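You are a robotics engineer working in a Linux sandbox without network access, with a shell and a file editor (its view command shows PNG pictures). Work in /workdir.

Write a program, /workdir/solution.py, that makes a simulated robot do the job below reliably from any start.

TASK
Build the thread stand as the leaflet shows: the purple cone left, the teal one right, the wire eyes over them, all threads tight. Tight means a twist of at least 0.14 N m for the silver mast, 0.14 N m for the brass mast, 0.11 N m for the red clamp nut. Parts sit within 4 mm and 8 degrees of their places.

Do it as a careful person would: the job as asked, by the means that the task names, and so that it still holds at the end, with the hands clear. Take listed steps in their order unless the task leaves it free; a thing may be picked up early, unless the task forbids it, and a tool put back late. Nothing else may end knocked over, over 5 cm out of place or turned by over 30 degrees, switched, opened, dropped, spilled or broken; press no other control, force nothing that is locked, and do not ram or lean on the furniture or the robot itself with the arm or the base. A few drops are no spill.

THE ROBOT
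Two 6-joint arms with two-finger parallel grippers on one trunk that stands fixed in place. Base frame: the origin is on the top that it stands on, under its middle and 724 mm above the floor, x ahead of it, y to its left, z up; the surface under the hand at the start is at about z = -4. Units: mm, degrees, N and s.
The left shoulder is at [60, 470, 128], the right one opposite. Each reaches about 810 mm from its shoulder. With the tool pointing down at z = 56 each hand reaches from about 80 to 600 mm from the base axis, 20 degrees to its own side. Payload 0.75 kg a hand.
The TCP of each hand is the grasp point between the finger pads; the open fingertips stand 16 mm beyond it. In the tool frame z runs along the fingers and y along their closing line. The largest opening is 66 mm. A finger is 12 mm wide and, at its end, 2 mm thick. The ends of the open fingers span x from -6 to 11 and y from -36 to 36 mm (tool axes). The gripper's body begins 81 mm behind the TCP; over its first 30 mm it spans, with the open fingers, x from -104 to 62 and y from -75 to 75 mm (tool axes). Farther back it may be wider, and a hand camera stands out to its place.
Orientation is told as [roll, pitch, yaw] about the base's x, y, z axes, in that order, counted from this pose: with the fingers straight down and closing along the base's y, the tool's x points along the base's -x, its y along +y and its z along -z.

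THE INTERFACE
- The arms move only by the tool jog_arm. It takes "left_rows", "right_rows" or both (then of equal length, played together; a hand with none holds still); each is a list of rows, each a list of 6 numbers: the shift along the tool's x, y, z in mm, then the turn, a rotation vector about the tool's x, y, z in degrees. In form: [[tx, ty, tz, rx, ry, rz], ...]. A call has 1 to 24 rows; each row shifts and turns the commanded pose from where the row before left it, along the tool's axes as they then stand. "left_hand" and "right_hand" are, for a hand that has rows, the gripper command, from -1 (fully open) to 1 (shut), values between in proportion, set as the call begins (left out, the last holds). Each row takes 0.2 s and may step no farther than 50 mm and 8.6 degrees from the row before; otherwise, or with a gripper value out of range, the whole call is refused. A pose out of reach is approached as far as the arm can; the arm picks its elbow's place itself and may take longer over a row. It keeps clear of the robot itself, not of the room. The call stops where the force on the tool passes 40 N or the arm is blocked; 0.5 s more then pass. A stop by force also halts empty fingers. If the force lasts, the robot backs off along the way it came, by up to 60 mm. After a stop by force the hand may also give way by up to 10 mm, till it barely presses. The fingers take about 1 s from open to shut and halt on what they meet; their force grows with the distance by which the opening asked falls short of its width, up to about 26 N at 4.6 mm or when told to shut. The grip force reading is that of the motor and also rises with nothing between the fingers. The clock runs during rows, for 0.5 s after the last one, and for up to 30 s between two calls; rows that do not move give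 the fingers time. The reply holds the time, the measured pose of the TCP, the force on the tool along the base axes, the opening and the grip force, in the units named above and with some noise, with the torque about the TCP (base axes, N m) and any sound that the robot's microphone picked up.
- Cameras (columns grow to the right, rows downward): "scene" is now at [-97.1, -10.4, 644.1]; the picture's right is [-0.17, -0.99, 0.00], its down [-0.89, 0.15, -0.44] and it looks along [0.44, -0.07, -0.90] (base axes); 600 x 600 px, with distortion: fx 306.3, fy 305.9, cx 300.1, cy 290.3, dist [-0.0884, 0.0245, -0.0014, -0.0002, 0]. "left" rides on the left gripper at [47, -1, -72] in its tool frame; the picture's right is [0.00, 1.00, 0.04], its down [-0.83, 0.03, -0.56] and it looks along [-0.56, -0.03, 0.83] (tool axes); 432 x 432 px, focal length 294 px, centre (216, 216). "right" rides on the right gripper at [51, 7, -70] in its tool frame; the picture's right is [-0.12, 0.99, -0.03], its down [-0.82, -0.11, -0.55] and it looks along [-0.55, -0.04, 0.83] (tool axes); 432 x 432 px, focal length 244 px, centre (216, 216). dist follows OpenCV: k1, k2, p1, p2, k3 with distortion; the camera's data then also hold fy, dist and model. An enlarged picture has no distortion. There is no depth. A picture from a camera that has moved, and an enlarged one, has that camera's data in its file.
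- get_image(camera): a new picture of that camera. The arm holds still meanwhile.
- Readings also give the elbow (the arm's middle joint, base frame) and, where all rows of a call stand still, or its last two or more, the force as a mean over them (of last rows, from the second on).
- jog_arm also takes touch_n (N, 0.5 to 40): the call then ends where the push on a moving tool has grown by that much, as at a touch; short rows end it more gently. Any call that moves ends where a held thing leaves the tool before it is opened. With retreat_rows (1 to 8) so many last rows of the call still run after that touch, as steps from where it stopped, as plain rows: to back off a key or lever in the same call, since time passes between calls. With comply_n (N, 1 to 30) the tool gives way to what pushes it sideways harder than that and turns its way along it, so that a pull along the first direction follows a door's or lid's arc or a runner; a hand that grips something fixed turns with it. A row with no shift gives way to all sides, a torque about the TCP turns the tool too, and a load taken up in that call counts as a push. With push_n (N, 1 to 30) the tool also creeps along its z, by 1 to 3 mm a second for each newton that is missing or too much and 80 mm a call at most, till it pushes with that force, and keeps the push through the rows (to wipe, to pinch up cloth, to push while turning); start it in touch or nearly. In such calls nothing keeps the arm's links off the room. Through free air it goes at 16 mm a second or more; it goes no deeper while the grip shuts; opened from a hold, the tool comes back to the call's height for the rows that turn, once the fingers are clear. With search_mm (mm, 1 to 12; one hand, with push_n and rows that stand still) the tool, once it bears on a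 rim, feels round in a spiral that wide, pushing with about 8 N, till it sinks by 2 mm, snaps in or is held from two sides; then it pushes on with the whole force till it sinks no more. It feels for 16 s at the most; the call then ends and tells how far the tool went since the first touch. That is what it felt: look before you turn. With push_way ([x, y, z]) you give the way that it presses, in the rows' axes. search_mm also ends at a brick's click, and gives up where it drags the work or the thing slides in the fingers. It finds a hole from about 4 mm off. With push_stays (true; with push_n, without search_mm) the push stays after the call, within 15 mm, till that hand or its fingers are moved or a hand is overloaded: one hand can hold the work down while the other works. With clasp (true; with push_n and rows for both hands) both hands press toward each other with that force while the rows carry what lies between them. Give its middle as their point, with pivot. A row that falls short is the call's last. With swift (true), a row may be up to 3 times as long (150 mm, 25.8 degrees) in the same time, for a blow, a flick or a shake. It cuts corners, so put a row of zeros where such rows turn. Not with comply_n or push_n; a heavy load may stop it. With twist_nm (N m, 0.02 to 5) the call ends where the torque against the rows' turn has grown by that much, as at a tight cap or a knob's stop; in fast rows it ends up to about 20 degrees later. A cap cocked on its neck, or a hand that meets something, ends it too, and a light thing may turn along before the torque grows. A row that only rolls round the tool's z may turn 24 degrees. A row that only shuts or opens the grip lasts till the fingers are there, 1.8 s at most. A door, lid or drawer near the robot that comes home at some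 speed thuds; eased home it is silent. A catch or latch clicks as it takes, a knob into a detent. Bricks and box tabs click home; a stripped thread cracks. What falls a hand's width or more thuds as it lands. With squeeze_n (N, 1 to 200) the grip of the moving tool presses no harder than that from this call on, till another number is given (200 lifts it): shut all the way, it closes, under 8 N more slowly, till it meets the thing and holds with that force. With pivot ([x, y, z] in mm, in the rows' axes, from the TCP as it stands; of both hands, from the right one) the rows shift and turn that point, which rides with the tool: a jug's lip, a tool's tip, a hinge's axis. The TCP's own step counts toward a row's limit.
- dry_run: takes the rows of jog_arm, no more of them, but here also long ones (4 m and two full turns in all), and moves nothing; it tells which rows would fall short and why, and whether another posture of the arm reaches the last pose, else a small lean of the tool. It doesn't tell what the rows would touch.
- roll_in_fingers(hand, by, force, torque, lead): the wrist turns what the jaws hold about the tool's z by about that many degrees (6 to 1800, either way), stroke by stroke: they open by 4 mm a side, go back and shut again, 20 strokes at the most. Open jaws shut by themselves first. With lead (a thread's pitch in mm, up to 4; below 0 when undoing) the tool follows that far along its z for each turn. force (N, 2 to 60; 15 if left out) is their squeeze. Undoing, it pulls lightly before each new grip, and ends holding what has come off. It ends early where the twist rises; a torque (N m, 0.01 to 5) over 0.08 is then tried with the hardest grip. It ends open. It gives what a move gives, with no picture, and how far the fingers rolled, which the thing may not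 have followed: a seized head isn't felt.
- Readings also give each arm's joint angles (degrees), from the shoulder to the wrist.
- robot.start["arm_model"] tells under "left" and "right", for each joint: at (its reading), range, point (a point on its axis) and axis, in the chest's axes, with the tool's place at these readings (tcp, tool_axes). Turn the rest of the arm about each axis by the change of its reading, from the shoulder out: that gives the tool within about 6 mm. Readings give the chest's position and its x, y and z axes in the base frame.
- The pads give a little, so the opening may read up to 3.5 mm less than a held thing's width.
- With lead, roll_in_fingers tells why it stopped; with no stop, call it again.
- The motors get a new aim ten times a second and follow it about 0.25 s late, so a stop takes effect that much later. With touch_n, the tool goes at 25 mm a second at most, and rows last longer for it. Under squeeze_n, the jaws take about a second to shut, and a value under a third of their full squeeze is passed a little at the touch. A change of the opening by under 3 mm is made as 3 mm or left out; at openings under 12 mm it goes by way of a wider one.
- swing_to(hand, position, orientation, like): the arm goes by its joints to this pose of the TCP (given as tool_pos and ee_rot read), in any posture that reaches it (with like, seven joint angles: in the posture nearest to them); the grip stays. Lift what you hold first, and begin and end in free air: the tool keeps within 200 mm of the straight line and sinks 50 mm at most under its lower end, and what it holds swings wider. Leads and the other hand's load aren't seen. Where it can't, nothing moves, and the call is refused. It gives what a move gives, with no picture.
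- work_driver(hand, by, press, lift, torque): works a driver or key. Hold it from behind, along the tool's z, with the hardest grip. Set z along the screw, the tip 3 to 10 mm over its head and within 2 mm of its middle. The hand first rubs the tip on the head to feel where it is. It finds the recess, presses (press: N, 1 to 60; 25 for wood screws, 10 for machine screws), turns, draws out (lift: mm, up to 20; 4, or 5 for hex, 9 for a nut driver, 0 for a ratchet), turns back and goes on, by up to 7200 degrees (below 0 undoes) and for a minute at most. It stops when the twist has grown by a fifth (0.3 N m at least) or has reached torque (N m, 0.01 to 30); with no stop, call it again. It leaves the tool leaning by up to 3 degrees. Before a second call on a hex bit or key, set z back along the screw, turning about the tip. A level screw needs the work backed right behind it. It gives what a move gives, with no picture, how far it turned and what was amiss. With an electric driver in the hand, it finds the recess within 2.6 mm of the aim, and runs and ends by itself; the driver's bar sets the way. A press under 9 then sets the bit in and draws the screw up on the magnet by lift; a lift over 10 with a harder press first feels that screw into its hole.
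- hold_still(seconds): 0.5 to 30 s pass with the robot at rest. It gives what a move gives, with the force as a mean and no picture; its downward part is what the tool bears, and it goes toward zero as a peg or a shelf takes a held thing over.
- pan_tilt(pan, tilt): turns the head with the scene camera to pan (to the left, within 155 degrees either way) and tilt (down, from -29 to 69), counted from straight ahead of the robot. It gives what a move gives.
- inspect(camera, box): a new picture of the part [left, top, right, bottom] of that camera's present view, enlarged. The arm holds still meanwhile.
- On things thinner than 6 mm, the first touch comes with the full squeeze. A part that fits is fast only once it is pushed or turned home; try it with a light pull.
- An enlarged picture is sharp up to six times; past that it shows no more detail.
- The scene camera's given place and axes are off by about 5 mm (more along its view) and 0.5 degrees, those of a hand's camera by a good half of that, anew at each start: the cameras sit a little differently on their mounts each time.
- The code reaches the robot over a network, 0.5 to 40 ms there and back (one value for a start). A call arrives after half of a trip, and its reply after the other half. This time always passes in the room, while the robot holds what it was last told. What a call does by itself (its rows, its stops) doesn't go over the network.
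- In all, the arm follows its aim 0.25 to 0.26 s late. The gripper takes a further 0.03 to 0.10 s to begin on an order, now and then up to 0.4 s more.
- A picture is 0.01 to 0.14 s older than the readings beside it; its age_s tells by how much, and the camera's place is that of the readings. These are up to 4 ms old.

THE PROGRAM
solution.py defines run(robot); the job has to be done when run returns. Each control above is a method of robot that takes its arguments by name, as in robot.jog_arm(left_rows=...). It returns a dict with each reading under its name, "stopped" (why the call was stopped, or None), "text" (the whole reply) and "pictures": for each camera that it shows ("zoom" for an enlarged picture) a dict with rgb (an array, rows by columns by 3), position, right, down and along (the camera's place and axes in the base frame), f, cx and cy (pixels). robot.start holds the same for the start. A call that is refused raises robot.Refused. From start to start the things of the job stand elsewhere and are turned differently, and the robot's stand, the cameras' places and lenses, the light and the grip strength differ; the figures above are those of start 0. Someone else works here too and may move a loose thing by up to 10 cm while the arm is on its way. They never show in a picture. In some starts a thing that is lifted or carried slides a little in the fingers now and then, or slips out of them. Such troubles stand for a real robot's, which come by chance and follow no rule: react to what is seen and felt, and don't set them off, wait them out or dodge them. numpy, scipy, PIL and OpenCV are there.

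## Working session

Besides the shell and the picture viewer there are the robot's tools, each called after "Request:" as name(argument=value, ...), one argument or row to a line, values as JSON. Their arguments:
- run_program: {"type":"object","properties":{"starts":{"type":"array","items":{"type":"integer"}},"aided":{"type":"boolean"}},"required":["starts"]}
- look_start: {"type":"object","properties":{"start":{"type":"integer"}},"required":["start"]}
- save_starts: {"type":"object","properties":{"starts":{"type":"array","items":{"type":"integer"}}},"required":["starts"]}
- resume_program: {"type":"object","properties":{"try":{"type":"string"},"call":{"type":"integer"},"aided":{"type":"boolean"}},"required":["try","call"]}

Start 0 reads:
time: 0.0
left_tool_pos: [349.8, 41.5, 217.9]
left_ee_rot: [1.1, 0.8, -0.5]
left_wrist_force: [1.3, -1.6, 0.4]
left_ft_torque: [0.04, 0.01, 0.0]
left_grip_width: 65.9
left_grip_force: 0.1
left_joint angles: [55.9, 40.1, 0.0, 30.7, 0.1, 110.6, 55.4]
left_elbow: [194.1, 272.0, 319.3]
right_tool_pos: [305.9, -177.6, 262.8]
right_ee_rot: [-1.0, 0.9, 0.1]
right_wrist_force: [0.6, 0.3, 0.4]
right_ft_torque: [0.0, -0.04, 0.02]
right_grip_width: 65.9
right_grip_force: 0.1
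right_joint angles: [49.9, 5.9, 0.0, 76.0, 0.1, 99.5, 49.7]
right_elbow: [117.7, -401.0, 420.0]
chest position: [-0.0, 0.1, 128.0]
chest axes: [[1.0, -0.0005, 0.0], [0.0005, 1.0, 0.0], [0.0, 0.0, 1.0]]
head pan, tilt: [-9.5, 63.8]
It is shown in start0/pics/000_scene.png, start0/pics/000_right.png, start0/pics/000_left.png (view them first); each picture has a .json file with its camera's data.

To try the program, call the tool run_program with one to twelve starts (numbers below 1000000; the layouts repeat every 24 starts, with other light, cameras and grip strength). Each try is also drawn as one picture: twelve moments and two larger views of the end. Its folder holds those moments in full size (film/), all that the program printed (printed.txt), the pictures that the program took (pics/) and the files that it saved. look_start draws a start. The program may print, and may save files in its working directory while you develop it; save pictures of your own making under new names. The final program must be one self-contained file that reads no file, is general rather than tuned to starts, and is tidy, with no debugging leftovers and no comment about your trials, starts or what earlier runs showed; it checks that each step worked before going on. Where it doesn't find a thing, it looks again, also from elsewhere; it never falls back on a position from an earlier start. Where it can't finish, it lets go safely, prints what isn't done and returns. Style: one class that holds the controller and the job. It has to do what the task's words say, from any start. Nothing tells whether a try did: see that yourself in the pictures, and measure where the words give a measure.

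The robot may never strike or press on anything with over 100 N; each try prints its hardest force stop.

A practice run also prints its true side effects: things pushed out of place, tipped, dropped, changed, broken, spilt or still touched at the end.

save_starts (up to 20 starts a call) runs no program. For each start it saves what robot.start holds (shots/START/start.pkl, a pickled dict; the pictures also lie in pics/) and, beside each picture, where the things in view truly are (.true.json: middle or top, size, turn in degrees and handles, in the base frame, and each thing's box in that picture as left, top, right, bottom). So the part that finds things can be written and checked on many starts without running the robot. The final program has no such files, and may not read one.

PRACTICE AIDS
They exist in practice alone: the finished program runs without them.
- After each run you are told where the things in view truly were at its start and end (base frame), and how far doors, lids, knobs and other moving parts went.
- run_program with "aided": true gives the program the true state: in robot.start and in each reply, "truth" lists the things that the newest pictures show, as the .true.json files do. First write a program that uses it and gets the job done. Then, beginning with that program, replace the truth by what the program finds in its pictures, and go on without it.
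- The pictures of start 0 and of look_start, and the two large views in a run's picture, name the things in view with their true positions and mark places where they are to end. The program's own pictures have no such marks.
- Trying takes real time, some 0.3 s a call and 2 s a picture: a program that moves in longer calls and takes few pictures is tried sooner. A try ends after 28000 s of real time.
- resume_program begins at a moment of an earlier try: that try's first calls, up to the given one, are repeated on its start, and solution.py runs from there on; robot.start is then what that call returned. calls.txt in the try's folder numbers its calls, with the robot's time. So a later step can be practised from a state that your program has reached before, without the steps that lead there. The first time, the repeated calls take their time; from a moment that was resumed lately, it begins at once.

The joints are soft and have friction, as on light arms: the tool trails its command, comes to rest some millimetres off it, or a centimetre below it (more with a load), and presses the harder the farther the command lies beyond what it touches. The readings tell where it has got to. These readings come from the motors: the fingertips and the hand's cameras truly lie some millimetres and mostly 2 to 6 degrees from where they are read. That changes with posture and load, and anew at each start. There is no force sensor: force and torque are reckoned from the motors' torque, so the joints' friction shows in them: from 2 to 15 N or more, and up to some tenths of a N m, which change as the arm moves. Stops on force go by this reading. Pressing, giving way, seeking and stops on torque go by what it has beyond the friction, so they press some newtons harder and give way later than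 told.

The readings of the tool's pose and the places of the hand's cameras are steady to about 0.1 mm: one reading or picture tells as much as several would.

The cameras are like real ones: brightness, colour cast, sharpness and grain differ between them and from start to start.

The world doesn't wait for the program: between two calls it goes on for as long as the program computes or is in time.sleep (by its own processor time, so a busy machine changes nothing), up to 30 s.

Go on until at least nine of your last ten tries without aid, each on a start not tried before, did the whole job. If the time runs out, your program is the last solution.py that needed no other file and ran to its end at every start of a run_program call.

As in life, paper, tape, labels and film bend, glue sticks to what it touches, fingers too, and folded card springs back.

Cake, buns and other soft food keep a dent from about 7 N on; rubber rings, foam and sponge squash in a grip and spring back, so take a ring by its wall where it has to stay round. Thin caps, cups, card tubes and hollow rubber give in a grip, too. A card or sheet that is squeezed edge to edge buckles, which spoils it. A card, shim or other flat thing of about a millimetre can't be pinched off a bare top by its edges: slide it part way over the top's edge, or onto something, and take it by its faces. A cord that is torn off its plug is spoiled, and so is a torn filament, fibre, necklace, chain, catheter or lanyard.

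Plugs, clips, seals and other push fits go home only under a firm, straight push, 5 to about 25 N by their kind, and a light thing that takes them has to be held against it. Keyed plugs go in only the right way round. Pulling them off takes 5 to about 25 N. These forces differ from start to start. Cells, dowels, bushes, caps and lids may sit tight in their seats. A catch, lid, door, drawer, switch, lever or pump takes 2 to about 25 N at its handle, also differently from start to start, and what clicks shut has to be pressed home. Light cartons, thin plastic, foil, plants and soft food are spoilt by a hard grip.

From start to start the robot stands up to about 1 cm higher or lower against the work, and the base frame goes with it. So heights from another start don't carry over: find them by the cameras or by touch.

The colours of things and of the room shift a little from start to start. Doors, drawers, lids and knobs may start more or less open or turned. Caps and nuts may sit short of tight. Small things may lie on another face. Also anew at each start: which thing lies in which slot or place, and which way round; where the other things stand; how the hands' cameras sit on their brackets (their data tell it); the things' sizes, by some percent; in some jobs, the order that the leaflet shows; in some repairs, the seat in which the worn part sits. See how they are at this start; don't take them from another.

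```bash
cd /workdir; ls -laR . | head -50; for f in start0/pics/*.json; do echo $f; cat $f; echo; done; nproc; free -g; python3 -c "import cv2, scipy, numpy; print(cv2.__version__, scipy.__version__, numpy.__version__)"; pip list 2>/dev/null
```

```text
.:
total 16
drwxr-xr-x  4 agent agent 4096 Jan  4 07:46 .
drwxr-xr-x 22 root  root  4096 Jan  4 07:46 ..
drwxr-xr-x  2 agent agent 4096 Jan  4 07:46 pics
drwxr-xr-x  3 agent agent 4096 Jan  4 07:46 start0

./pics:
total 8
drwxr-xr-x 2 agent agent 4096 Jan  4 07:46 .
drwxr-xr-x 4 agent agent 4096 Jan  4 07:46 ..

./start0:
total 12
drwxr-xr-x 3 agent agent 4096 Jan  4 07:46 .
drwxr-xr-x 4 agent agent 4096 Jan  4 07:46 ..
drwxr-xr-x 2 agent agent 4096 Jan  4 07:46 pics

./start0/pics:
total 1020
drwxr-xr-x 2 agent agent   4096 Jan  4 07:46 .
drwxr-xr-x 3 agent agent   4096 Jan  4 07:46 ..
-rw-r--r-- 1 agent agent    195 Jan  1  1970 000_left.json
-rw-r--r-- 1 agent agent 246605 Jan  1  1970 000_left.png
-rw-r--r-- 1 agent agent    196 Jan  1  1970 000_right.json
-rw-r--r-- 1 agent agent 214782 Jan  1  1970 000_right.png
-rw-r--r-- 1 agent agent    276 Jan  1  1970 000_scene.json
-rw-r--r-- 1 agent agent 556595 Jan  1  1970 000_scene.png
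start0/pics/000_left.json
{"position": [303.7, 39.3, 290.2], "right": [0.0036, 0.9998, -0.0214], "down": [0.8349, 0.0088, 0.5504], "along": [0.5504, -0.0199, -0.8347], "f": 294.2, "cx": 216.0, "cy": 216.0, "age_s": 0.041}
start0/pics/000_right.json
{"position": [254.6, -168.9, 332.5], "right": [0.1143, 0.9933, 0.0129], "down": [0.8333, -0.103, 0.5432], "along": [0.5409, -0.0514, -0.8395], "f": 243.5, "cx": 216.0, "cy": 216.0, "age_s": 0.028}
start0/pics/000_scene.json
{"position": [-97.1, -10.4, 644.1], "right": [-0.1653, -0.9862, 0.0], "down": [-0.8851, 0.1483, -0.4412], "along": [0.4351, -0.0729, -0.8974], "f": 306.3, "cx": 300.1, "cy": 290.3, "fy": 305.9, "dist": [-0.0884, 0.0245, -0.0014, -0.0002, 0], "model": "radial", "age_s": 0.031}
2
               total        used        free      shared  buff/cache   available
Mem:               3           0           3           0           0           3
Swap:              0           0           0
4.12.0 1.16.1 2.3.5
```

View /workdir/start0/pics/000_scene.png

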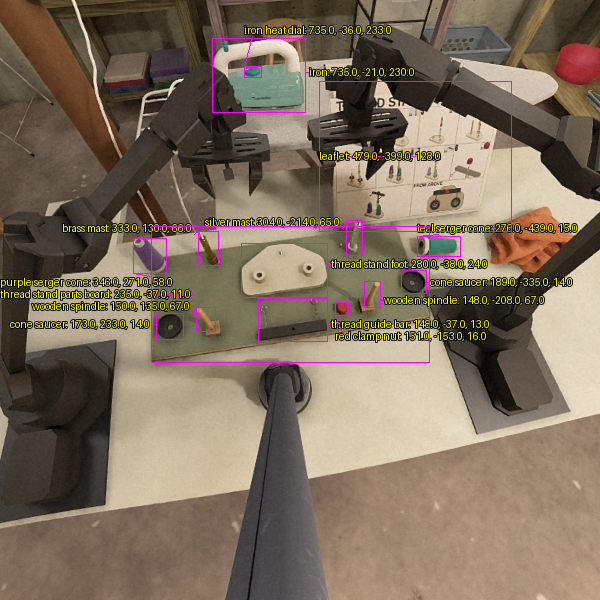

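View /workdir/start0/pics/000_right.png

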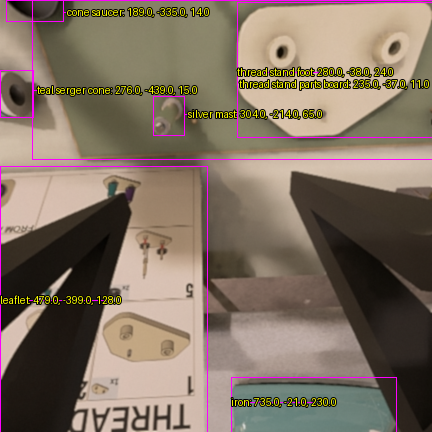

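View /workdir/start0/pics/000_left.png

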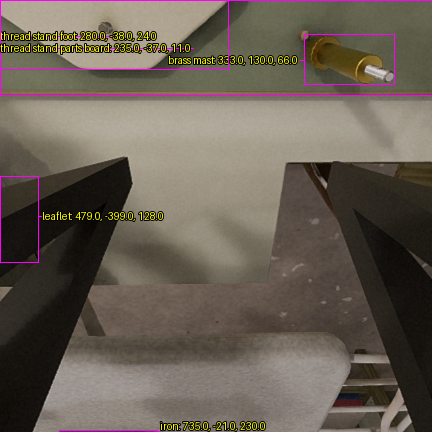

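Request:
save_starts(
  starts=[0,1,2,3,4,5,6,7,8,9,10,11],
)

```text
shots/0: start.pkl, pics/000_scene.true.json, pics/000_right.true.json, pics/000_left.true.json
shots/1: start.pkl, pics/000_scene.true.json, pics/000_right.true.json, pics/000_left.true.json
shots/2: start.pkl, pics/000_scene.true.json, pics/000_right.true.json, pics/000_left.true.json
shots/3: start.pkl, pics/000_scene.true.json, pics/000_right.true.json, pics/000_left.true.json
shots/4: start.pkl, pics/000_scene.true.json, pics/000_right.true.json, pics/000_left.true.json
shots/5: start.pkl, pics/000_scene.true.json, pics/000_right.true.json, pics/000_left.true.json
shots/6: start.pkl, pics/000_scene.true.json, pics/000_right.true.json, pics/000_left.true.json
shots/7: start.pkl, pics/000_scene.true.json, pics/000_right.true.json, pics/000_left.true.json
shots/8: start.pkl, pics/000_scene.true.json, pics/000_right.true.json, pics/000_left.true.json
shots/9: start.pkl, pics/000_scene.true.json, pics/000_right.true.json, pics/000_left.true.json
shots/10: start.pkl, pics/000_scene.true.json, pics/000_right.true.json, pics/000_left.true.json
shots/11: start.pkl, pics/000_scene.true.json, pics/000_right.true.json, pics/000_left.true.json
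```

Request:
look_start(
  start=0,
)

```text
time: 0.0
left_tool_pos: [349.8, 41.5, 217.9]
left_ee_rot: [1.1, 0.8, -0.5]
left_wrist_force: [1.3, -1.6, 0.4]
left_ft_torque: [0.04, 0.01, 0.0]
left_grip_width: 65.9
left_grip_force: 0.1
left_joint angles: [55.9, 40.1, 0.0, 30.7, 0.1, 110.6, 55.4]
left_elbow: [194.1, 272.0, 319.3]
right_tool_pos: [305.9, -177.6, 262.8]
right_ee_rot: [-1.0, 0.9, 0.1]
right_wrist_force: [0.6, 0.3, 0.4]
right_ft_torque: [0.0, -0.04, 0.02]
right_grip_width: 65.9
right_grip_force: 0.1
right_joint angles: [49.9, 5.9, 0.0, 76.0, 0.1, 99.5, 49.7]
right_elbow: [117.7, -401.0, 420.0]
chest position: [-0.0, 0.1, 128.0]
chest axes: [[1.0, -0.0005, 0.0], [0.0005, 1.0, 0.0], [0.0, 0.0, 1.0]]
head pan, tilt: [-9.5, 63.8]
pictures: runs/002_start0/pics/000_scene.png, runs/002_start0/pics/000_right.png, runs/002_start0/pics/000_left.png
```

Request:
save_starts(
  starts=[12,13,14,15,16,17,18,19,20,21,22,23],
)

```text
shots/12: start.pkl, pics/000_scene.true.json, pics/000_right.true.json, pics/000_left.true.json
shots/13: start.pkl, pics/000_scene.true.json, pics/000_right.true.json, pics/000_left.true.json
shots/14: start.pkl, pics/000_scene.true.json, pics/000_right.true.json, pics/000_left.true.json
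shots/15: start.pkl, pics/000_scene.true.json, pics/000_right.true.json, pics/000_left.true.json
shots/16: start.pkl, pics/000_scene.true.json, pics/000_right.true.json, pics/000_left.true.json
shots/17: start.pkl, pics/000_scene.true.json, pics/000_right.true.json, pics/000_left.true.json
shots/18: start.pkl, pics/000_scene.true.json, pics/000_right.true.json, pics/000_left.true.json
shots/19: start.pkl, pics/000_scene.true.json, pics/000_right.true.json, pics/000_left.true.json
shots/20: start.pkl, pics/000_scene.true.json, pics/000_right.true.json, pics/000_left.true.json
shots/21: start.pkl, pics/000_scene.true.json, pics/000_right.true.json, pics/000_left.true.json
shots/22: start.pkl, pics/000_scene.true.json, pics/000_right.true.json, pics/000_left.true.json
shots/23: start.pkl, pics/000_scene.true.json, pics/000_right.true.json, pics/000_left.true.json
```

```bash
cd /workdir; ls -R shots/0 runs; python3 -c "
import json
d=json.load(open('shots/0/pics/000_scene.true.json'))
print(type(d))
for k in (d if isinstance(d,list) else d.items()): print(k)
import pickle
s=pickle.load(open('shots/0/start.pkl','rb'))
for k,v in s.items():
    if k!='pictures': print(k,v)
for k,v in s['pictures'].items():
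    print(k,{a:(b if a!='rgb' else b.shape) for a,b in v.items()})
"
```

```text
runs:
002_start0

runs/002_start0:
pics

runs/002_start0/pics:
000_left.json
000_left.png
000_right.json
000_right.png
000_scene.json
000_scene.png

shots/0:
pics
start.pkl

shots/0/pics:
000_left.json
000_left.png
000_left.true.json
000_right.json
000_right.png
000_right.true.json
000_scene.json
000_scene.png
000_scene.true.json
<class 'dict'>
('time_s', 0.0)
('things', [{'name': 'thread guide bar', 'centre': [148.0, -37.0, 13.0], 'size': [149.0, 78.0, 11.0], 'yaw': 90.0, 'tilt': 0, 'foot_top_z': [7.0, 19.0], 'box': [258, 298, 327, 341]}, {'name': 'wooden spindle', 'centre': [150.0, 135.0, 67.0], 'size': [11.0, 11.0, 119.0], 'yaw': 101.0, 'tilt': 0, 'foot_top_z': [7.0, 126.0], 'box': [196, 307, 215, 331]}, {'name': 'cone saucer', 'centre': [173.0, 233.0, 14.0], 'size': [57.0, 55.0, 13.0], 'yaw': 70.0, 'tilt': 0, 'foot_top_z': [7.0, 20.0], 'box': [156, 313, 183, 339]}, {'name': 'purple serger cone', 'centre': [346.0, 271.0, 58.0], 'size': [49.0, 46.0, 101.0], 'yaw': -178.0, 'tilt': 0, 'foot_top_z': [7.0, 108.0], 'box': [133, 238, 166, 273]}, {'name': 'wooden spindle', 'centre': [148.0, -208.0, 67.0], 'size': [11.0, 11.0, 119.0], 'yaw': -121.0, 'tilt': 0, 'foot_top_z': [7.0, 126.0], 'box': [364, 281, 380, 307]}, {'name': 'cone saucer', 'centre': [189.0, -335.0, 14.0], 'size': [57.0, 55.0, 13.0], 'yaw': 56.0, 'tilt': 0, 'foot_top_z': [7.0, 20.0], 'box': [401, 270, 426, 293]}, {'name': 'teal serger cone', 'centre': [276.0, -439.0, 15.0], 'size': [49.0, 46.0, 101.0], 'yaw': 159.0, 'tilt': 95, 'foot_top_z': [-19.0, 50.0], 'box': [417, 236, 460, 256]}, {'name': 'silver mast', 'centre': [304.0, -214.0, 65.0], 'size': [24.0, 24.0, 116.0], 'yaw': 180.0, 'tilt': 0, 'foot_top_z': [7.0, 123.0], 'box':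 [346, 220, 362, 255]}, {'name': 'brass mast', 'centre': [333.0, 130.0, 66.0], 'size': [24.0, 24.0, 118.0], 'yaw': -40.0, 'tilt': 0, 'foot_top_z': [7.0, 125.0], 'box': [198, 231, 218, 265]}, {'name': 'red clamp nut', 'centre': [151.0, -153.0, 16.0], 'size': [26.0, 26.0, 18.0], 'yaw': 109.0, 'tilt': 0, 'foot_top_z': [7.0, 25.0], 'box': [335, 302, 348, 315]}, {'name': 'thread stand foot', 'centre': [280.0, -38.0, 24.0], 'size': [200.0, 129.0, 34.0], 'yaw': -90.0, 'tilt': 0, 'foot_top_z': [7.0, 41.0], 'box': [241, 243, 327, 297]}, {'name': 'thread stand parts board', 'centre': [235.0, -37.0, 11.0], 'size': [629.0, 267.0, 30.0], 'yaw': -90.0, 'tilt': 0, 'foot_top_z': [-4.0, 26.0], 'box': [151, 226, 429, 362]}, {'name': 'leaflet', 'centre': [479.0, -399.0, 128.0], 'size': [420.0, 193.0, 265.0], 'yaw': -90.0, 'tilt': 0, 'foot_top_z': [-4.0, 261.0], 'box': [319, 81, 511, 231]}, {'name': 'iron heat dial', 'centre': [735.0, -36.0, 233.0], 'handles': [[735.0, -36.0, 233.0]], 'moves': 'turns', 'axis': [0.0, 0.0, -1.0], 'pivot': [735.0, -36.0, 228.0], 'now': 0.0, 'shut_open': [0.0, 270.0], 'box': [244, 66, 261, 77]}, {'name': 'iron', 'centre': [735.0, -21.0, 230.0], 'size': [277.0, 113.0, 149.0], 'yaw': -90.0, 'tilt': 0, 'foot_top_z': [155.0, 304.0], 'handles': [[735.0, -31.0, 282.0]], 'box': [212, 38, 305, 112]}])
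stopped None
text time: 0.0
left_tool_pos: [349.8, 41.5, 217.9]
left_ee_rot: [1.1, 0.8, -0.5]
left_wrist_force: [1.3, -1.6, 0.4]
left_ft_torque: [0.04, 0.01, 0.0]
left_grip_width: 65.9
left_grip_force: 0.1
left_joint angles: [55.9, 40.1, 0.0, 30.7, 0.1, 110.6, 55.4]
left_elbow: [194.1, 272.0, 319.3]
right_tool_pos: [305.9, -177.6, 262.8]
right_ee_rot: [-1.0, 0.9, 0.1]
right_wrist_force: [0.6, 0.3, 0.4]
right_ft_torque: [0.0, -0.04, 0.02]
right_grip_width: 65.9
right_grip_force: 0.1
right_joint angles: [49.9, 5.9, 0.0, 76.0, 0.1, 99.5, 49.7]
right_elbow: [117.7, -401.0, 420.0]
chest position: [-0.0, 0.1, 128.0]
chest axes: [[1.0, -0.0005, 0.0], [0.0005, 1.0, 0.0], [0.0, 0.0, 1.0]]
head pan, tilt: [-9.5, 63.8]
time 0.0
left_tool_pos [349.8, 41.5, 217.9]
left_ee_rot [1.1, 0.8, -0.5]
left_wrist_force [1.3, -1.6, 0.4]
left_ft_torque [0.04, 0.01, 0.0]
left_grip_width 65.9
left_grip_force 0.1
left_joint angles [55.9, 40.1, 0.0, 30.7, 0.1, 110.6, 55.4]
left_elbow [194.1, 272.0, 319.3]
right_tool_pos [305.9, -177.6, 262.8]
right_ee_rot [-1.0, 0.9, 0.1]
right_wrist_force [0.6, 0.3, 0.4]
right_ft_torque [0.0, -0.04, 0.02]
right_grip_width 65.9
right_grip_force 0.1
right_joint angles [49.9, 5.9, 0.0, 76.0, 0.1, 99.5, 49.7]
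right_elbow [117.7, -401.0, 420.0]
chest position [-0.0, 0.1, 128.0]
chest axes [[1.0, -0.0005, 0.0], [0.0005, 1.0, 0.0], [0.0, 0.0, 1.0]]
head pan, tilt [-9.5, 63.8]
arm_model {'left': {'at': [55.91, 40.13, 0.0, 30.73, 0.06, 110.57, 55.4], 'range': [[-175.0, 175.0], [-104.0, 70.0], [0.0, 0.0], [2.0, 178.0], [-175.0, 175.0], [-105.0, 126.0], [-175.0, 175.0]], 'point': [[60.0, 470.0, -48.0], [60.0, 470.0, 0.0], [60.0, 470.0, 0.0], [193.9, 272.2, 191.0], [299.8, 115.7, 256.7], [352.7, 37.5, 289.5], [351.2, 39.5, 184.7]], 'axis': [[0.0, 0.0, -1.0], [0.8282, 0.5605, 0.0], [0.0, 0.0, 0.0], [0.8282, 0.5605, 0.0], [-0.5294, 0.7824, -0.328], [0.8284, 0.5601, -0.0011], [0.0147, -0.0199, 0.9997]], 'slides': [False, False, False, False, False, False, False], 'tcp': [349.8, 41.4, 89.8], 'tool_axes': [[-0.9999, 0.0084, 0.0141], [0.0087, 0.9998, 0.0198], [-0.014, 0.0199, -0.9997]]}, 'right': {'at': [49.94, 5.91, 0.0, 75.98, 0.06, 99.5, 49.73], 'range': [[-175.0, 175.0], [-104.0, 70.0], [0.0, 0.0], [2.0, 178.0], [-175.0, 175.0], [-105.0, 126.0], [-175.0, 175.0]], 'point': [[60.0, -470.0, -48.0], [60.0, -470.0, 0.0], [60.0, -470.0, 0.0], [118.0, -401.0, 292.3], [245.4, -249.4, 320.5], [309.2, -173.7, 334.6], [307.4, -175.6, 229.9]], 'axis': [[0.0, 0.0, 1.0], [-0.7654, 0.6435, 0.0], [0.0, 0.0, 0.0], [-0.7654, 0.6435, 0.0], [0.6371, 0.7578, 0.141], [-0.7655, 0.6434, 0.001], [-0.0165, -0.018, -0.9997]], 'slides': [False, False, False, False, False, False, False], 'tcp': [305.9, -177.3, 134.9], 'tool_axes': [[-0.9999, -0.0029, 0.0157], [-0.0032, 0.9998, -0.018], [-0.0157, -0.018, -0.9997]]}}
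scene {'position': array([-97.1, -10.4, 644.1]), 'right': array([-0.1653, -0.9862,  0.    ]), 'down': array([-0.8851,  0.1483, -0.4412]), 'along': array([ 0.4351, -0.0729, -0.8974]), 'f': 306.3, 'cx': 300.1, 'cy': 290.3, 'fy': 305.9, 'dist': array([-0.0884,  0.0245, -0.0014, -0.0002,  0.    ]), 'model': 'radial', 'age_s': 0.031, 'rgb': (600, 600, 3)}
right {'position': array([ 254.6, -168.9,  332.5]), 'right': array([0.1143, 0.9933, 0.0129]), 'down': array([ 0.8333, -0.103 ,  0.5432]), 'along': array([ 0.5409, -0.0514, -0.8395]), 'f': 243.5, 'cx': 216.0, 'cy': 216.0, 'age_s': 0.028, 'rgb': (432, 432, 3)}
left {'position': array([303.7,  39.3, 290.2]), 'right': array([ 0.0036,  0.9998, -0.0214]), 'down': array([0.8349, 0.0088, 0.5504]), 'along': array([ 0.5504, -0.0199, -0.8347]), 'f': 294.2, 'cx': 216.0, 'cy': 216.0, 'age_s': 0.041, 'rgb': (432, 432, 3)}
```

```bash
cd /workdir; python3 -c "
import json
for s in range(24):
    d=json.load(open(f'shots/{s}/pics/000_scene.true.json'))
    print('--',s)
    for t in d['things']:
        if 'iron' in t['name']: continue
        print('  ',t['name'][:22].ljust(22),t['centre'],t.get('size'),t.get('yaw'),t.get('tilt'),t.get('foot_top_z'))
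" | sed 's/\.0//g' | head -120
python3 -c "
import pickle,numpy as np
from PIL import Image
for k in range(2):
    ims=[pickle.load(open(f'shots/{s}/start.pkl','rb'))['pictures']['scene']['rgb'][40:420,50:550] for s in range(12*k,12*k+12)]
    Image.fromarray(np.vstack([np.hstack(ims[i*3:i*3+3]) for i in range(4)])).save(f'pics/all{k}.png')
"
```

```text
-- 0
   thread guide bar       [148, -37, 13] [149, 78, 11] 90 0 [7, 19]
   wooden spindle         [150, 135, 67] [11, 11, 119] 101 0 [7, 126]
   cone saucer            [173, 233, 14] [57, 55, 13] 70 0 [7, 20]
   purple serger cone     [346, 271, 58] [49, 46, 101] -178 0 [7, 108]
   wooden spindle         [148, -208, 67] [11, 11, 119] -121 0 [7, 126]
   cone saucer            [189, -335, 14] [57, 55, 13] 56 0 [7, 20]
   teal serger cone       [276, -439, 15] [49, 46, 101] 159 95 [-19, 50]
   silver mast            [304, -214, 65] [24, 24, 116] 180 0 [7, 123]
   brass mast             [333, 130, 66] [24, 24, 118] -40 0 [7, 125]
   red clamp nut          [151, -153, 16] [26, 26, 18] 109 0 [7, 25]
   thread stand foot      [280, -38, 24] [200, 129, 34] -90 0 [7, 41]
   thread stand parts boa [235, -37, 11] [629, 267, 30] -90 0 [-4, 26]
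   leaflet                [479, -399, 128] [420, 193, 265] -90 0 [-4, 261]
-- 1
   thread guide bar       [150, -27, 16] [155, 81, 12] 94 0 [10, 22]
   wooden spindle         [116, 149, 72] [12, 12, 124] 78 0 [10, 134]
   cone saucer            [195, 138, 17] [59, 57, 14] 172 0 [10, 24]
   purple serger cone     [308, 254, 62] [51, 48, 105] -91 0 [10, 115]
   wooden spindle         [160, -205, 72] [12, 12, 124] -82 0 [10, 134]
   cone saucer            [236, -297, 17] [59, 57, 14] -116 0 [10, 24]
   teal serger cone       [360, -322, 62] [51, 48, 105] 160 0 [10, 115]
   silver mast            [295, 151, 70] [25, 25, 121] -99 0 [10, 131]
   brass mast             [320, -173, 71] [25, 25, 123] -113 0 [10, 133]
   red clamp nut          [131, -181, 19] [27, 27, 19] 93 0 [10, 29]
   leaflet                [519, -332, 131] [420, 193, 265] -84 0 [-2, 263]
   thread stand foot      [273, -11, 28] [208, 134, 36] -83 0 [10, 45]
   thread stand parts boa [226, -17, 14] [654, 277, 32] -83 0 [-2, 30]
-- 2
   thread guide bar       [141, -95, 15] [155, 81, 12] 102 0 [9, 21]
   wooden spindle         [75, 82, 71] [12, 12, 124] 73 0 [9, 133]
   cone saucer            [187, 259, 15] [59, 57, 14] -147 24 [-7, 36]
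   purple serger cone     [195, 72, 62] [51, 48, 105] 121 0 [9, 114]
   wooden spindle         [185, -268, 71] [12, 12, 124] 128 0 [9, 133]
   cone saucer            [202, -330, 16] [59, 57, 14] 50 0 [9, 23]
   teal serger cone       [377, -314, 62] [51, 48, 105] -160 0 [9, 114]
   silver mast            [294, 89, 70] [25, 25, 121] 43 0 [9, 130]
   brass mast             [344, -186, 71] [25, 25, 123] 105 0 [9, 132]
   red clamp nut          [313, -358, 18] [27, 27, 19] 90 0 [9, 28]
   thread stand foot      [274, -61, 27] [208, 134, 36] -76 0 [9, 45]
   thread stand parts boa [228, -73, 13] [655, 278, 32] -76 0 [-3, 29]
   leaflet                [555, -347, 130] [420, 193, 265] -75 0 [-3, 262]
-- 3
   thread guide bar       [126, -18, 9] [150, 79, 12] 96 0 [3, 15]
   wooden spindle         [109, 149, 63] [12, 12, 120] 112 0 [3, 123]
   cone saucer            [187, 152, 10] [57, 56, 13] -102 0 [3, 16]
   purple serger cone     [288, 209, 54] [49, 47, 102] 111 0 [3, 105]
   wooden spindle         [134, -197, 63] [12, 12, 120] 145 0 [3, 123]
   cone saucer            [189, -333, 10] [57, 56, 13] 106 0 [3, 16]
   teal serger cone       [295, -323, 54] [49, 47, 102] -93 0 [3, 105]
   silver mast            [290, -183, 62] [24, 24, 117] 44 0 [3, 120]
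   brass mast             [269, 160, 63] [24, 24, 119] -72 0 [3, 122]
   red clamp nut          [209, -196, 12] [26, 26, 18] -170 0 [3, 21]
   thread stand foot      [254, -15, 20] [202, 130, 35] -86 0 [3, 38]
   thread stand parts boa [208, -18, 7] [635, 269, 31] -86 0 [-9, 22]
   leaflet                [486, -354, 124] [420, 193, 265] -84 0 [-9, 257]
-- 4
   thread guide bar       [142, -40, 14] [152, 80, 12] 103 0 [9, 20]
   wooden spindle         [119, 138, 70] [12, 12, 122] -51 0 [9, 131]
   cone saucer            [112, 248, 15] [58, 57, 14] -145 0 [9, 22]
   purple serger cone     [251, -221, 60] [50, 47, 103] -116 0 [9, 112]
   wooden spindle         [150, -212, 70] [12, 12, 122] 151 0 [9, 131]
   cone saucer            [192, -370, 11] [58, 57, 14] -30 17 [-7, 29]
   teal serger cone       [242, 294, 60] [50, 47, 103] -95 0 [9, 112]
   silver mast            [294, 153, 68] [24, 24, 119] 52 0 [9, 128]
   brass mast             [323, -177, 69] [24, 24, 121] -158 0 [9, 130]
   red clamp nut          [214, -173, 18] [26, 26, 19] -98 0 [9, 27]
   thread stand foot      [268, -25, 26] [205, 132, 35] -85 0 [9, 44]
   thread stand parts boa [222, -29, 12] [644, 273, 31] -85 0 [-3, 28]
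   leaflet                [499, -366, 129] [420, 193, 265] -85 0 [-3, 262]
-- 5
   thread guide bar       [145, -52, 16] [146, 76, 11] 101 0 [10, 21]
   wooden spindle         [126, 108, 69] [11, 11, 117] 64 0 [10, 127]
   cone saucer            [146, 226, 17] [56, 54, 13] 65 0 [10, 23]
   purple serger cone     [336, -286, 60] [48, 45, 99] -66 0 [10, 109]
   wooden spindle         [135, -238, 69] [11, 11, 117] -8 0 [10, 127]
   cone saucer            [169, -320, 17] [56, 54, 13] -87 0 [10, 23]
   teal serger cone       [268, 178, 60] [48, 45, 99] 68 0 [10, 109]
   silver mast            [294, 124, 67] [23, 23, 114] 16 0 [10, 124]
   brass mast             [336, -187, 68] [23, 23, 116] 89 0 [10, 126]
   red clamp nut          [190, -180, 19] [25, 25, 18] 98 0 [10, 28]
   thread stand foot      [269, -48, 27] [196, 126, 34] -85 0 [10, 44]
   thread stand parts boa [225, -52, 14] [617, 262, 30] -85 0 [-1, 29]
   leaflet                [504, -405, 132] [420, 193, 265] -85 0 [-1, 264]
-- 6
   thread guide bar       [155, -10, 13] [151, 79, 12] 99 0 [7, 19]
   wooden spindle         [111, 153, 68] [12, 12, 121] -79 0 [7, 128]
   cone saucer            [241, 284, 14] [57, 56, 14] 93 0 [7, 21]
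   purple serger cone     [228, 168, 59] [49, 47, 102] -168 0 [7, 110]
   wooden spindle         [176, -189, 68] [12, 12, 121] -90 0 [7, 128]
   cone saucer            [225, -345, 9] [57, 56, 14] 161 16 [-8, 26]
   teal serger cone       [328, -238, 59] [49, 47, 102] -70 0 [7, 110]
   silver mast            [344, -109, 66] [24, 24, 118] 105 0 [7, 125]
   brass mast             [297, 145, 67] [24, 24, 120] -68 0 [7, 127]
   red clamp nut          [351, 154, 10] [26, 26, 18] -175 30 [-5, 26]
   thread stand foot      [274, 6, 25] [203, 130, 35] -79 0 [7, 42]
   thread stand parts boa [229, -2, 11] [637, 270, 31] -79 0 [-4, 27]
   leaflet                [546, -301, 128] [420, 193, 265] -81 0 [-4, 261]
-- 7
   thread guide bar       [128, -68, 14] [147, 77, 11] 96 0 [9, 20]
   wooden spindle         [97, 109, 67] [11, 11, 117] -113 0 [9, 126]
   cone saucer            [26, 165, 11] [56, 54, 13] 123 16 [-6, 27]
   purple serger cone     [258, 234, 58] [48, 46, 100] -146 0 [9, 108]
   wooden spindle         [143, -226, 67] [11, 11, 117] -157 0 [9, 126]
   cone saucer            [186, -332, 15] [56, 54, 13] 113 0 [9, 22]
   teal serger cone       [303, -294, 58] [48, 46, 100] -21 0 [9, 108]
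   silver mast            [284, 110, 66] [23, 23, 115] 40 0 [9, 123]
   brass mast             [308, -185, 67] [23, 23, 117] 94 0 [9, 125]
   red clamp nut          [176, -226, 18] [25, 25, 18] 60 0 [9, 26]
   leaflet                [503, -388, 130] [420, 193, 265] -83 0 [-3, 263]
   orange t-shirt         [315, -704, 23] None None None None
   cream pillowcase       [747, -362, 160] None None None None
-- 8
   thread guide bar       [157, 7, 9] [150, 78, 12] 96 0 [3, 15]
   wooden spindle         [112, 168, 63] [12, 12, 120] -78 0 [3, 123]
   cone saucer            [188, 355, 5] [57, 56, 13] 92 14 [-10, 19]
   purple serger cone     [171, 235, 54] [49, 47, 102] 137 0 [3, 105]
   wooden spindle         [187, -170, 63] [12, 12, 120] -117 0 [3, 123]
   cone saucer            [240, -312, 8] [57, 56, 13] -168 22 [-9, 25]
   teal serger cone       [371, -242, 54] [49, 47, 102] 79 0 [3, 105]Exception ignored on flushing sys.stdout:
BrokenPipeError: [Errno 32] Broken pipe
```

View /workdir/pics/all0.png

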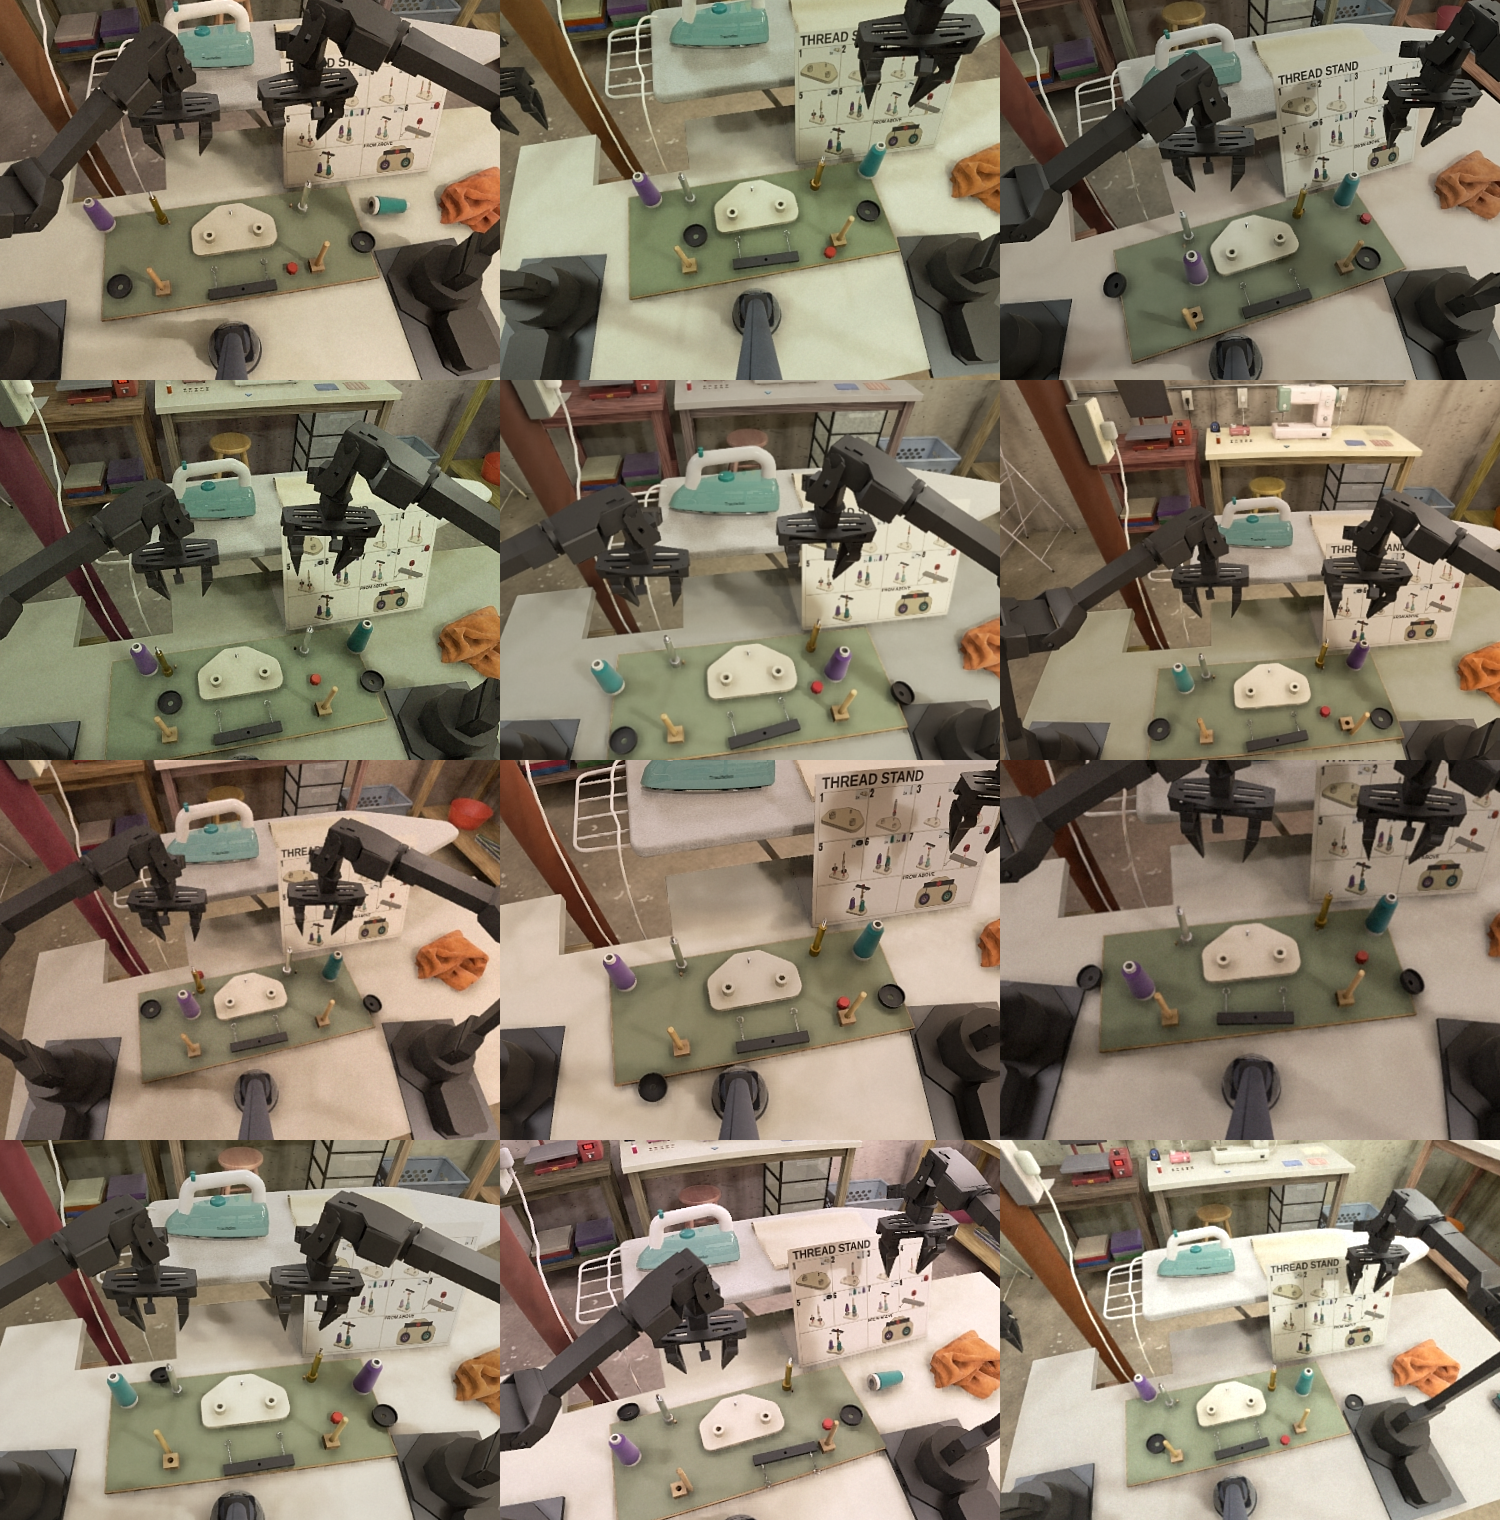

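View /workdir/pics/all1.png

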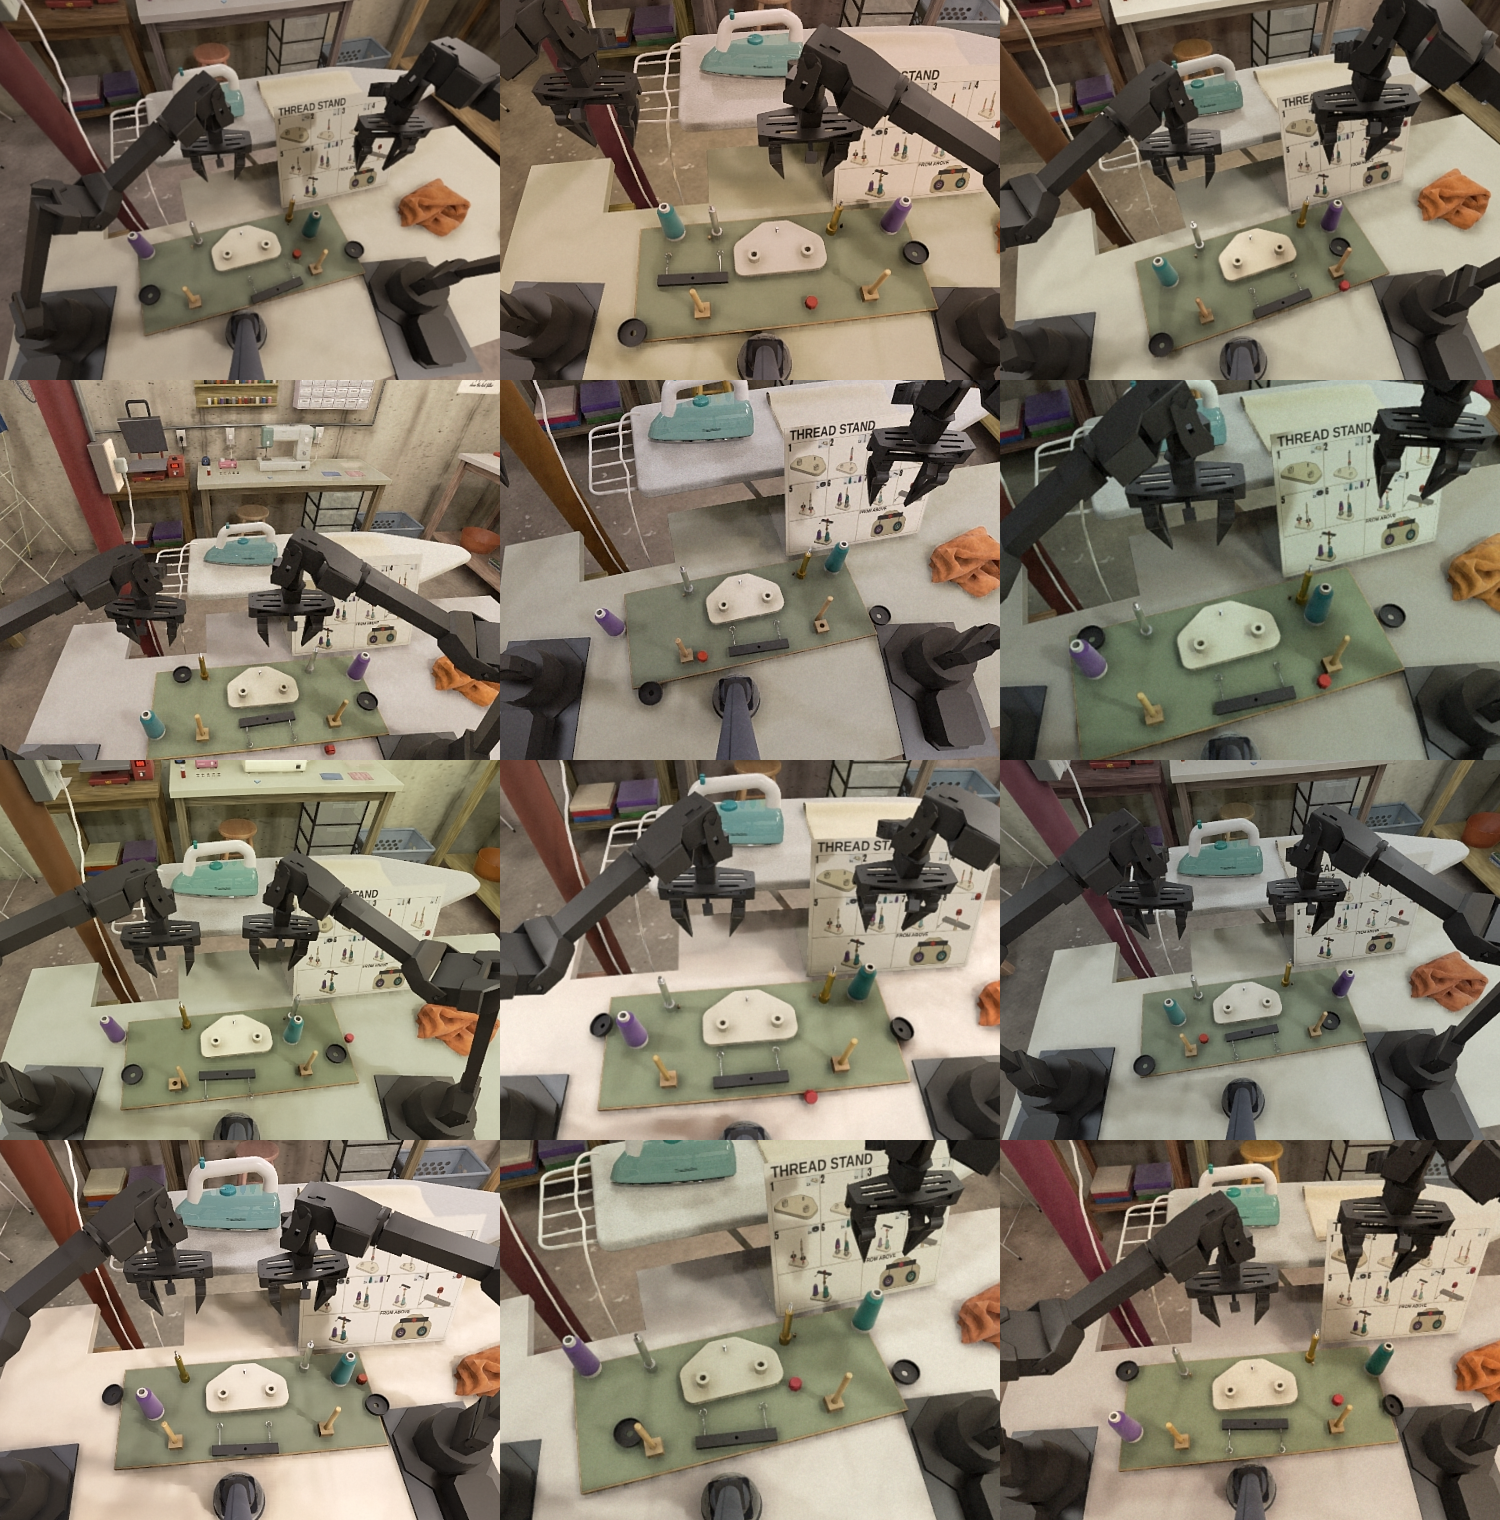

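```bash
cd /workdir; python3 -c "
import json,pickle
for s in range(24):
    d=json.load(open(f'shots/{s}/pics/000_scene.true.json'))
    st=pickle.load(open(f'shots/{s}/start.pkl','rb'))
    out=[]
    for t in d['things']:
        n=t['name']
        if any(k in n for k in ['saucer','serger','nut','guide']):
            out.append('%s %d,%d%s'%(n.split()[0][:3] if 'serger' in n else n.split()[-1][:3],t['centre'][0],t['centre'][1],(' T%d y%d'%(t['tilt'],t['yaw']) if t['tilt'] else '')+(' y%d'%t['yaw'] if 'guide' in n else '')))
    P=st['pictures']
    print(s,'|'.join(out))
    print('     f',P['scene']['f'],P['left']['f'],P['right']['f'],P['scene']['position'],st['head pan, tilt'],st['left_tool_pos'],st['right_tool_pos'], 'dist' in P['left'])
"
```

```text
0 bar 148,-37 y90|sau 173,233|pur 346,271|sau 189,-335|tea 276,-439 T95 y159|nut 151,-153
     f 306.3 294.2 243.5 [-97.1 -10.4 644.1] [-9.5, 63.8] [349.8, 41.5, 217.9] [305.9, -177.6, 262.8] False
1 bar 150,-27 y94|sau 195,138|pur 308,254|sau 236,-297|tea 360,-322|nut 131,-181
     f 283.6 280.4 274.9 [-101.5   -3.4  640. ] [-3.3, 67.7] [393.8, 471.6, 201.6] [269.1, -230.3, 327.5] False
2 bar 141,-95 y102|sau 187,259 T24 y-147|pur 195,72|sau 202,-330|tea 377,-314|nut 313,-358
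     f 303.4 272.1 264.3 [-93.3  -6.4 647.1] [-5.5, 61.2] [287.0, 15.9, 220.0] [316.0, -346.4, 275.7] False
3 bar 126,-18 y96|sau 187,152|pur 288,209|sau 189,-333|tea 295,-323|nut 209,-196
     f 295.9 284.4 280.5 [-88.6  -6.9 651.9] [-5.6, 57.2] [340.8, 88.2, 214.7] [307.3, -173.7, 288.5] False
4 bar 142,-40 y103|sau 112,248|pur 251,-221|sau 192,-370 T17 y-30|tea 242,294|nut 214,-173
     f 309.0 235.7 239.8 [-85.7  -3.3 655.1] [-2.5, 54.8] [315.3, 160.3, 221.2] [320.8, -146.8, 274.1] False
5 bar 145,-52 y101|sau 146,226|pur 336,-286|sau 169,-320|tea 268,178|nut 190,-180
     f 276.8 294.3 273.3 [-8.410e+01 -1.000e-01  6.569e+02] [-0.1, 53.4] [344.3, 75.4, 221.9] [293.9, -196.9, 271.6] False
6 bar 155,-10 y99|sau 241,284|pur 228,168|sau 225,-345 T16 y161|tea 328,-238|nut 351,154 T30 y-175
     f 255.9 240.0 258.1 [-95.8  -4.1 644.6] [-3.6, 63.3] [318.9, 152.2, 220.0] [315.4, -156.6, 220.5] False
7 bar 128,-68 y96|sau 26,165 T16 y123|pur 258,234|sau 186,-332|tea 303,-294|nut 176,-226
     f 327.5 288.1 293.6 [-102.2   -3.3  639.3] [-3.3, 68.3] [395.4, 468.2, 254.8] [348.3, -414.0, 261.7] False
8 bar 157,7 y96|sau 188,355 T14 y92|pur 171,235|sau 240,-312 T22 y-168|tea 371,-242|nut 285,-208
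     f 345.3 256.6 282.3 [-101.8    5.2  639.7] [5.1, 67.9] [343.7, 76.2, 214.7] [365.9, -199.9, 215.9] False
9 bar 137,-47 y96|sau 353,176 T21 y-176|pur 297,-318|sau 212,-352|tea 287,254|nut 212,-238
     f 308.6 243.9 280.4 [-94.1  -2.7 646.1] [-2.4, 62.1] [328.3, 128.2, 217.3] [321.0, -144.8, 217.1] False
10 bar 140,-131 y-88|sau 352,219 T16 y75|pur 230,212|sau 228,-311|tea 311,-446 T95 y2|nut 216,-246
     f 311.1 294.0 236.3 [-89.1 -14.9 652.8] [-11.8, 56.5] [287.1, 9.8, 212.5] [400.4, -425.3, 285.6] False
11 bar 145,-42 y93|sau 181,181|pur 344,197|sau 184,-405|tea 259,-262|nut 114,-162
     f 251.6 235.2 292.4 [-93.4 -15.3 648.4] [-12.9, 60.1] [394.9, 469.0, 243.9] [393.9, -440.6, 250.8] False
12 bar 131,-90 y107|sau 125,257|pur 264,281|sau 208,-352|tea 283,-226|nut 209,-172
     f 235.5 291.4 239.6 [-95.8  -6.5 644.8] [-5.8, 63.2] [350.7, 35.7, 216.2] [310.5, -334.7, 254.8] False
13 bar 202,161 y94|sau 52,270|pur 320,-300|sau 245,-348|tea 295,215|nut 122,-98
     f 315.6 239.8 284.3 [-9.540e+01  5.000e-01  6.449e+02] [0.5, 63.1] [322.6, 266.7, 278.8] [278.9, -66.7, 250.3] False
14 bar 151,-106 y105|sau 59,185|pur 340,-288|sau 265,-299|tea 228,166|nut 149,-278
     f 267.1 249.0 281.9 [-97.8  -7.8 643.2] [-7.2, 64.6] [346.4, 63.6, 218.1] [270.0, -229.0, 323.2] False
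15 bar 194,-80 y-83|sau 374,166|pur 357,-356|sau 265,-364|tea 198,217|nut 136,-227 T90 y-88
     f 262.5 284.4 260.7 [-79.5  -2.4 663.3] [-1.7, 48.7] [304.5, 180.3, 245.8] [271.0, -95.7, 274.5] False
16 bar 142,-56 y96|sau 19,194 T15 y175|pur 187,296|sau 192,-380|tea 339,-278|nut 99,75
     f 275.9 277.1 244.1 [-102.9   -2.8  638.9] [-2.8, 68.8] [395.5, 471.3, 278.1] [298.8, -293.2, 284.9] False
17 bar 141,-49 y99|sau 263,277|pur 197,261|sau 290,-370|tea 295,-197|nut 142,-188
     f 356.8 244.1 243.2 [-93.9  -3.3 645.5] [-2.8, 62.1] [285.2, 40.4, 266.9] [315.6, -275.9, 323.9] False
18 bar 126,27 y-85|sau 145,274|pur 263,345|sau 221,-263|tea 270,-145|nut 277,-312
     f 267.1 281.2 249.1 [-92.5   1.9 646.6] [1.6, 61.0] [317.0, 155.4, 217.3] [344.3, -70.3, 215.9] False
19 bar 165,-17 y93|sau 277,305 T20 y-159|pur 240,221|sau 238,-354 T17 y-61|tea 334,-273|nut 98,-132 T37 y-156
     f 338.0 263.8 273.9 [-91.6  -3.1 648.6] [-2.6, 59.9] [349.5, 43.0, 214.9] [326.7, -260.4, 239.2] False
20 bar 155,-39 y-82|sau 105,261|pur 309,-318|sau 207,-266|tea 243,180|nut 173,102
     f 244.2 257.9 244.7 [-94.2  -3.6 646.1] [-3.1, 62.0] [317.9, 154.2, 273.5] [322.5, -142.3, 261.3] False
21 bar 132,-27 y86|sau 284,287 T14 y24|pur 225,181|sau 177,-352|tea 263,-282|nut 251,-336
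     f 294.6 232.0 234.0 [-95.7  -7.  644.9] [-6.2, 63.1] [344.0, 74.8, 216.1] [314.7, -156.8, 217.9] False
22 bar 147,-23 y90|sau 154,180|pur 312,269|sau 227,-397|tea 355,-332|nut 219,-153
     f 342.6 284.4 277.1 [-98.6  -7.3 642.6] [-6.8, 65.2] [395.3, 471.2, 253.8] [311.8, -277.8, 261.0] False
23 bar 115,-16 y-93|sau 309,302|pur 142,269|sau 169,-358 T20 y150|tea 276,-335|nut 191,-221
     f 286.1 264.9 255.4 [-97.4  -4.2 643.2] [-3.8, 64.6] [287.0, 15.8, 220.5] [277.8, -220.5, 325.2] False
```

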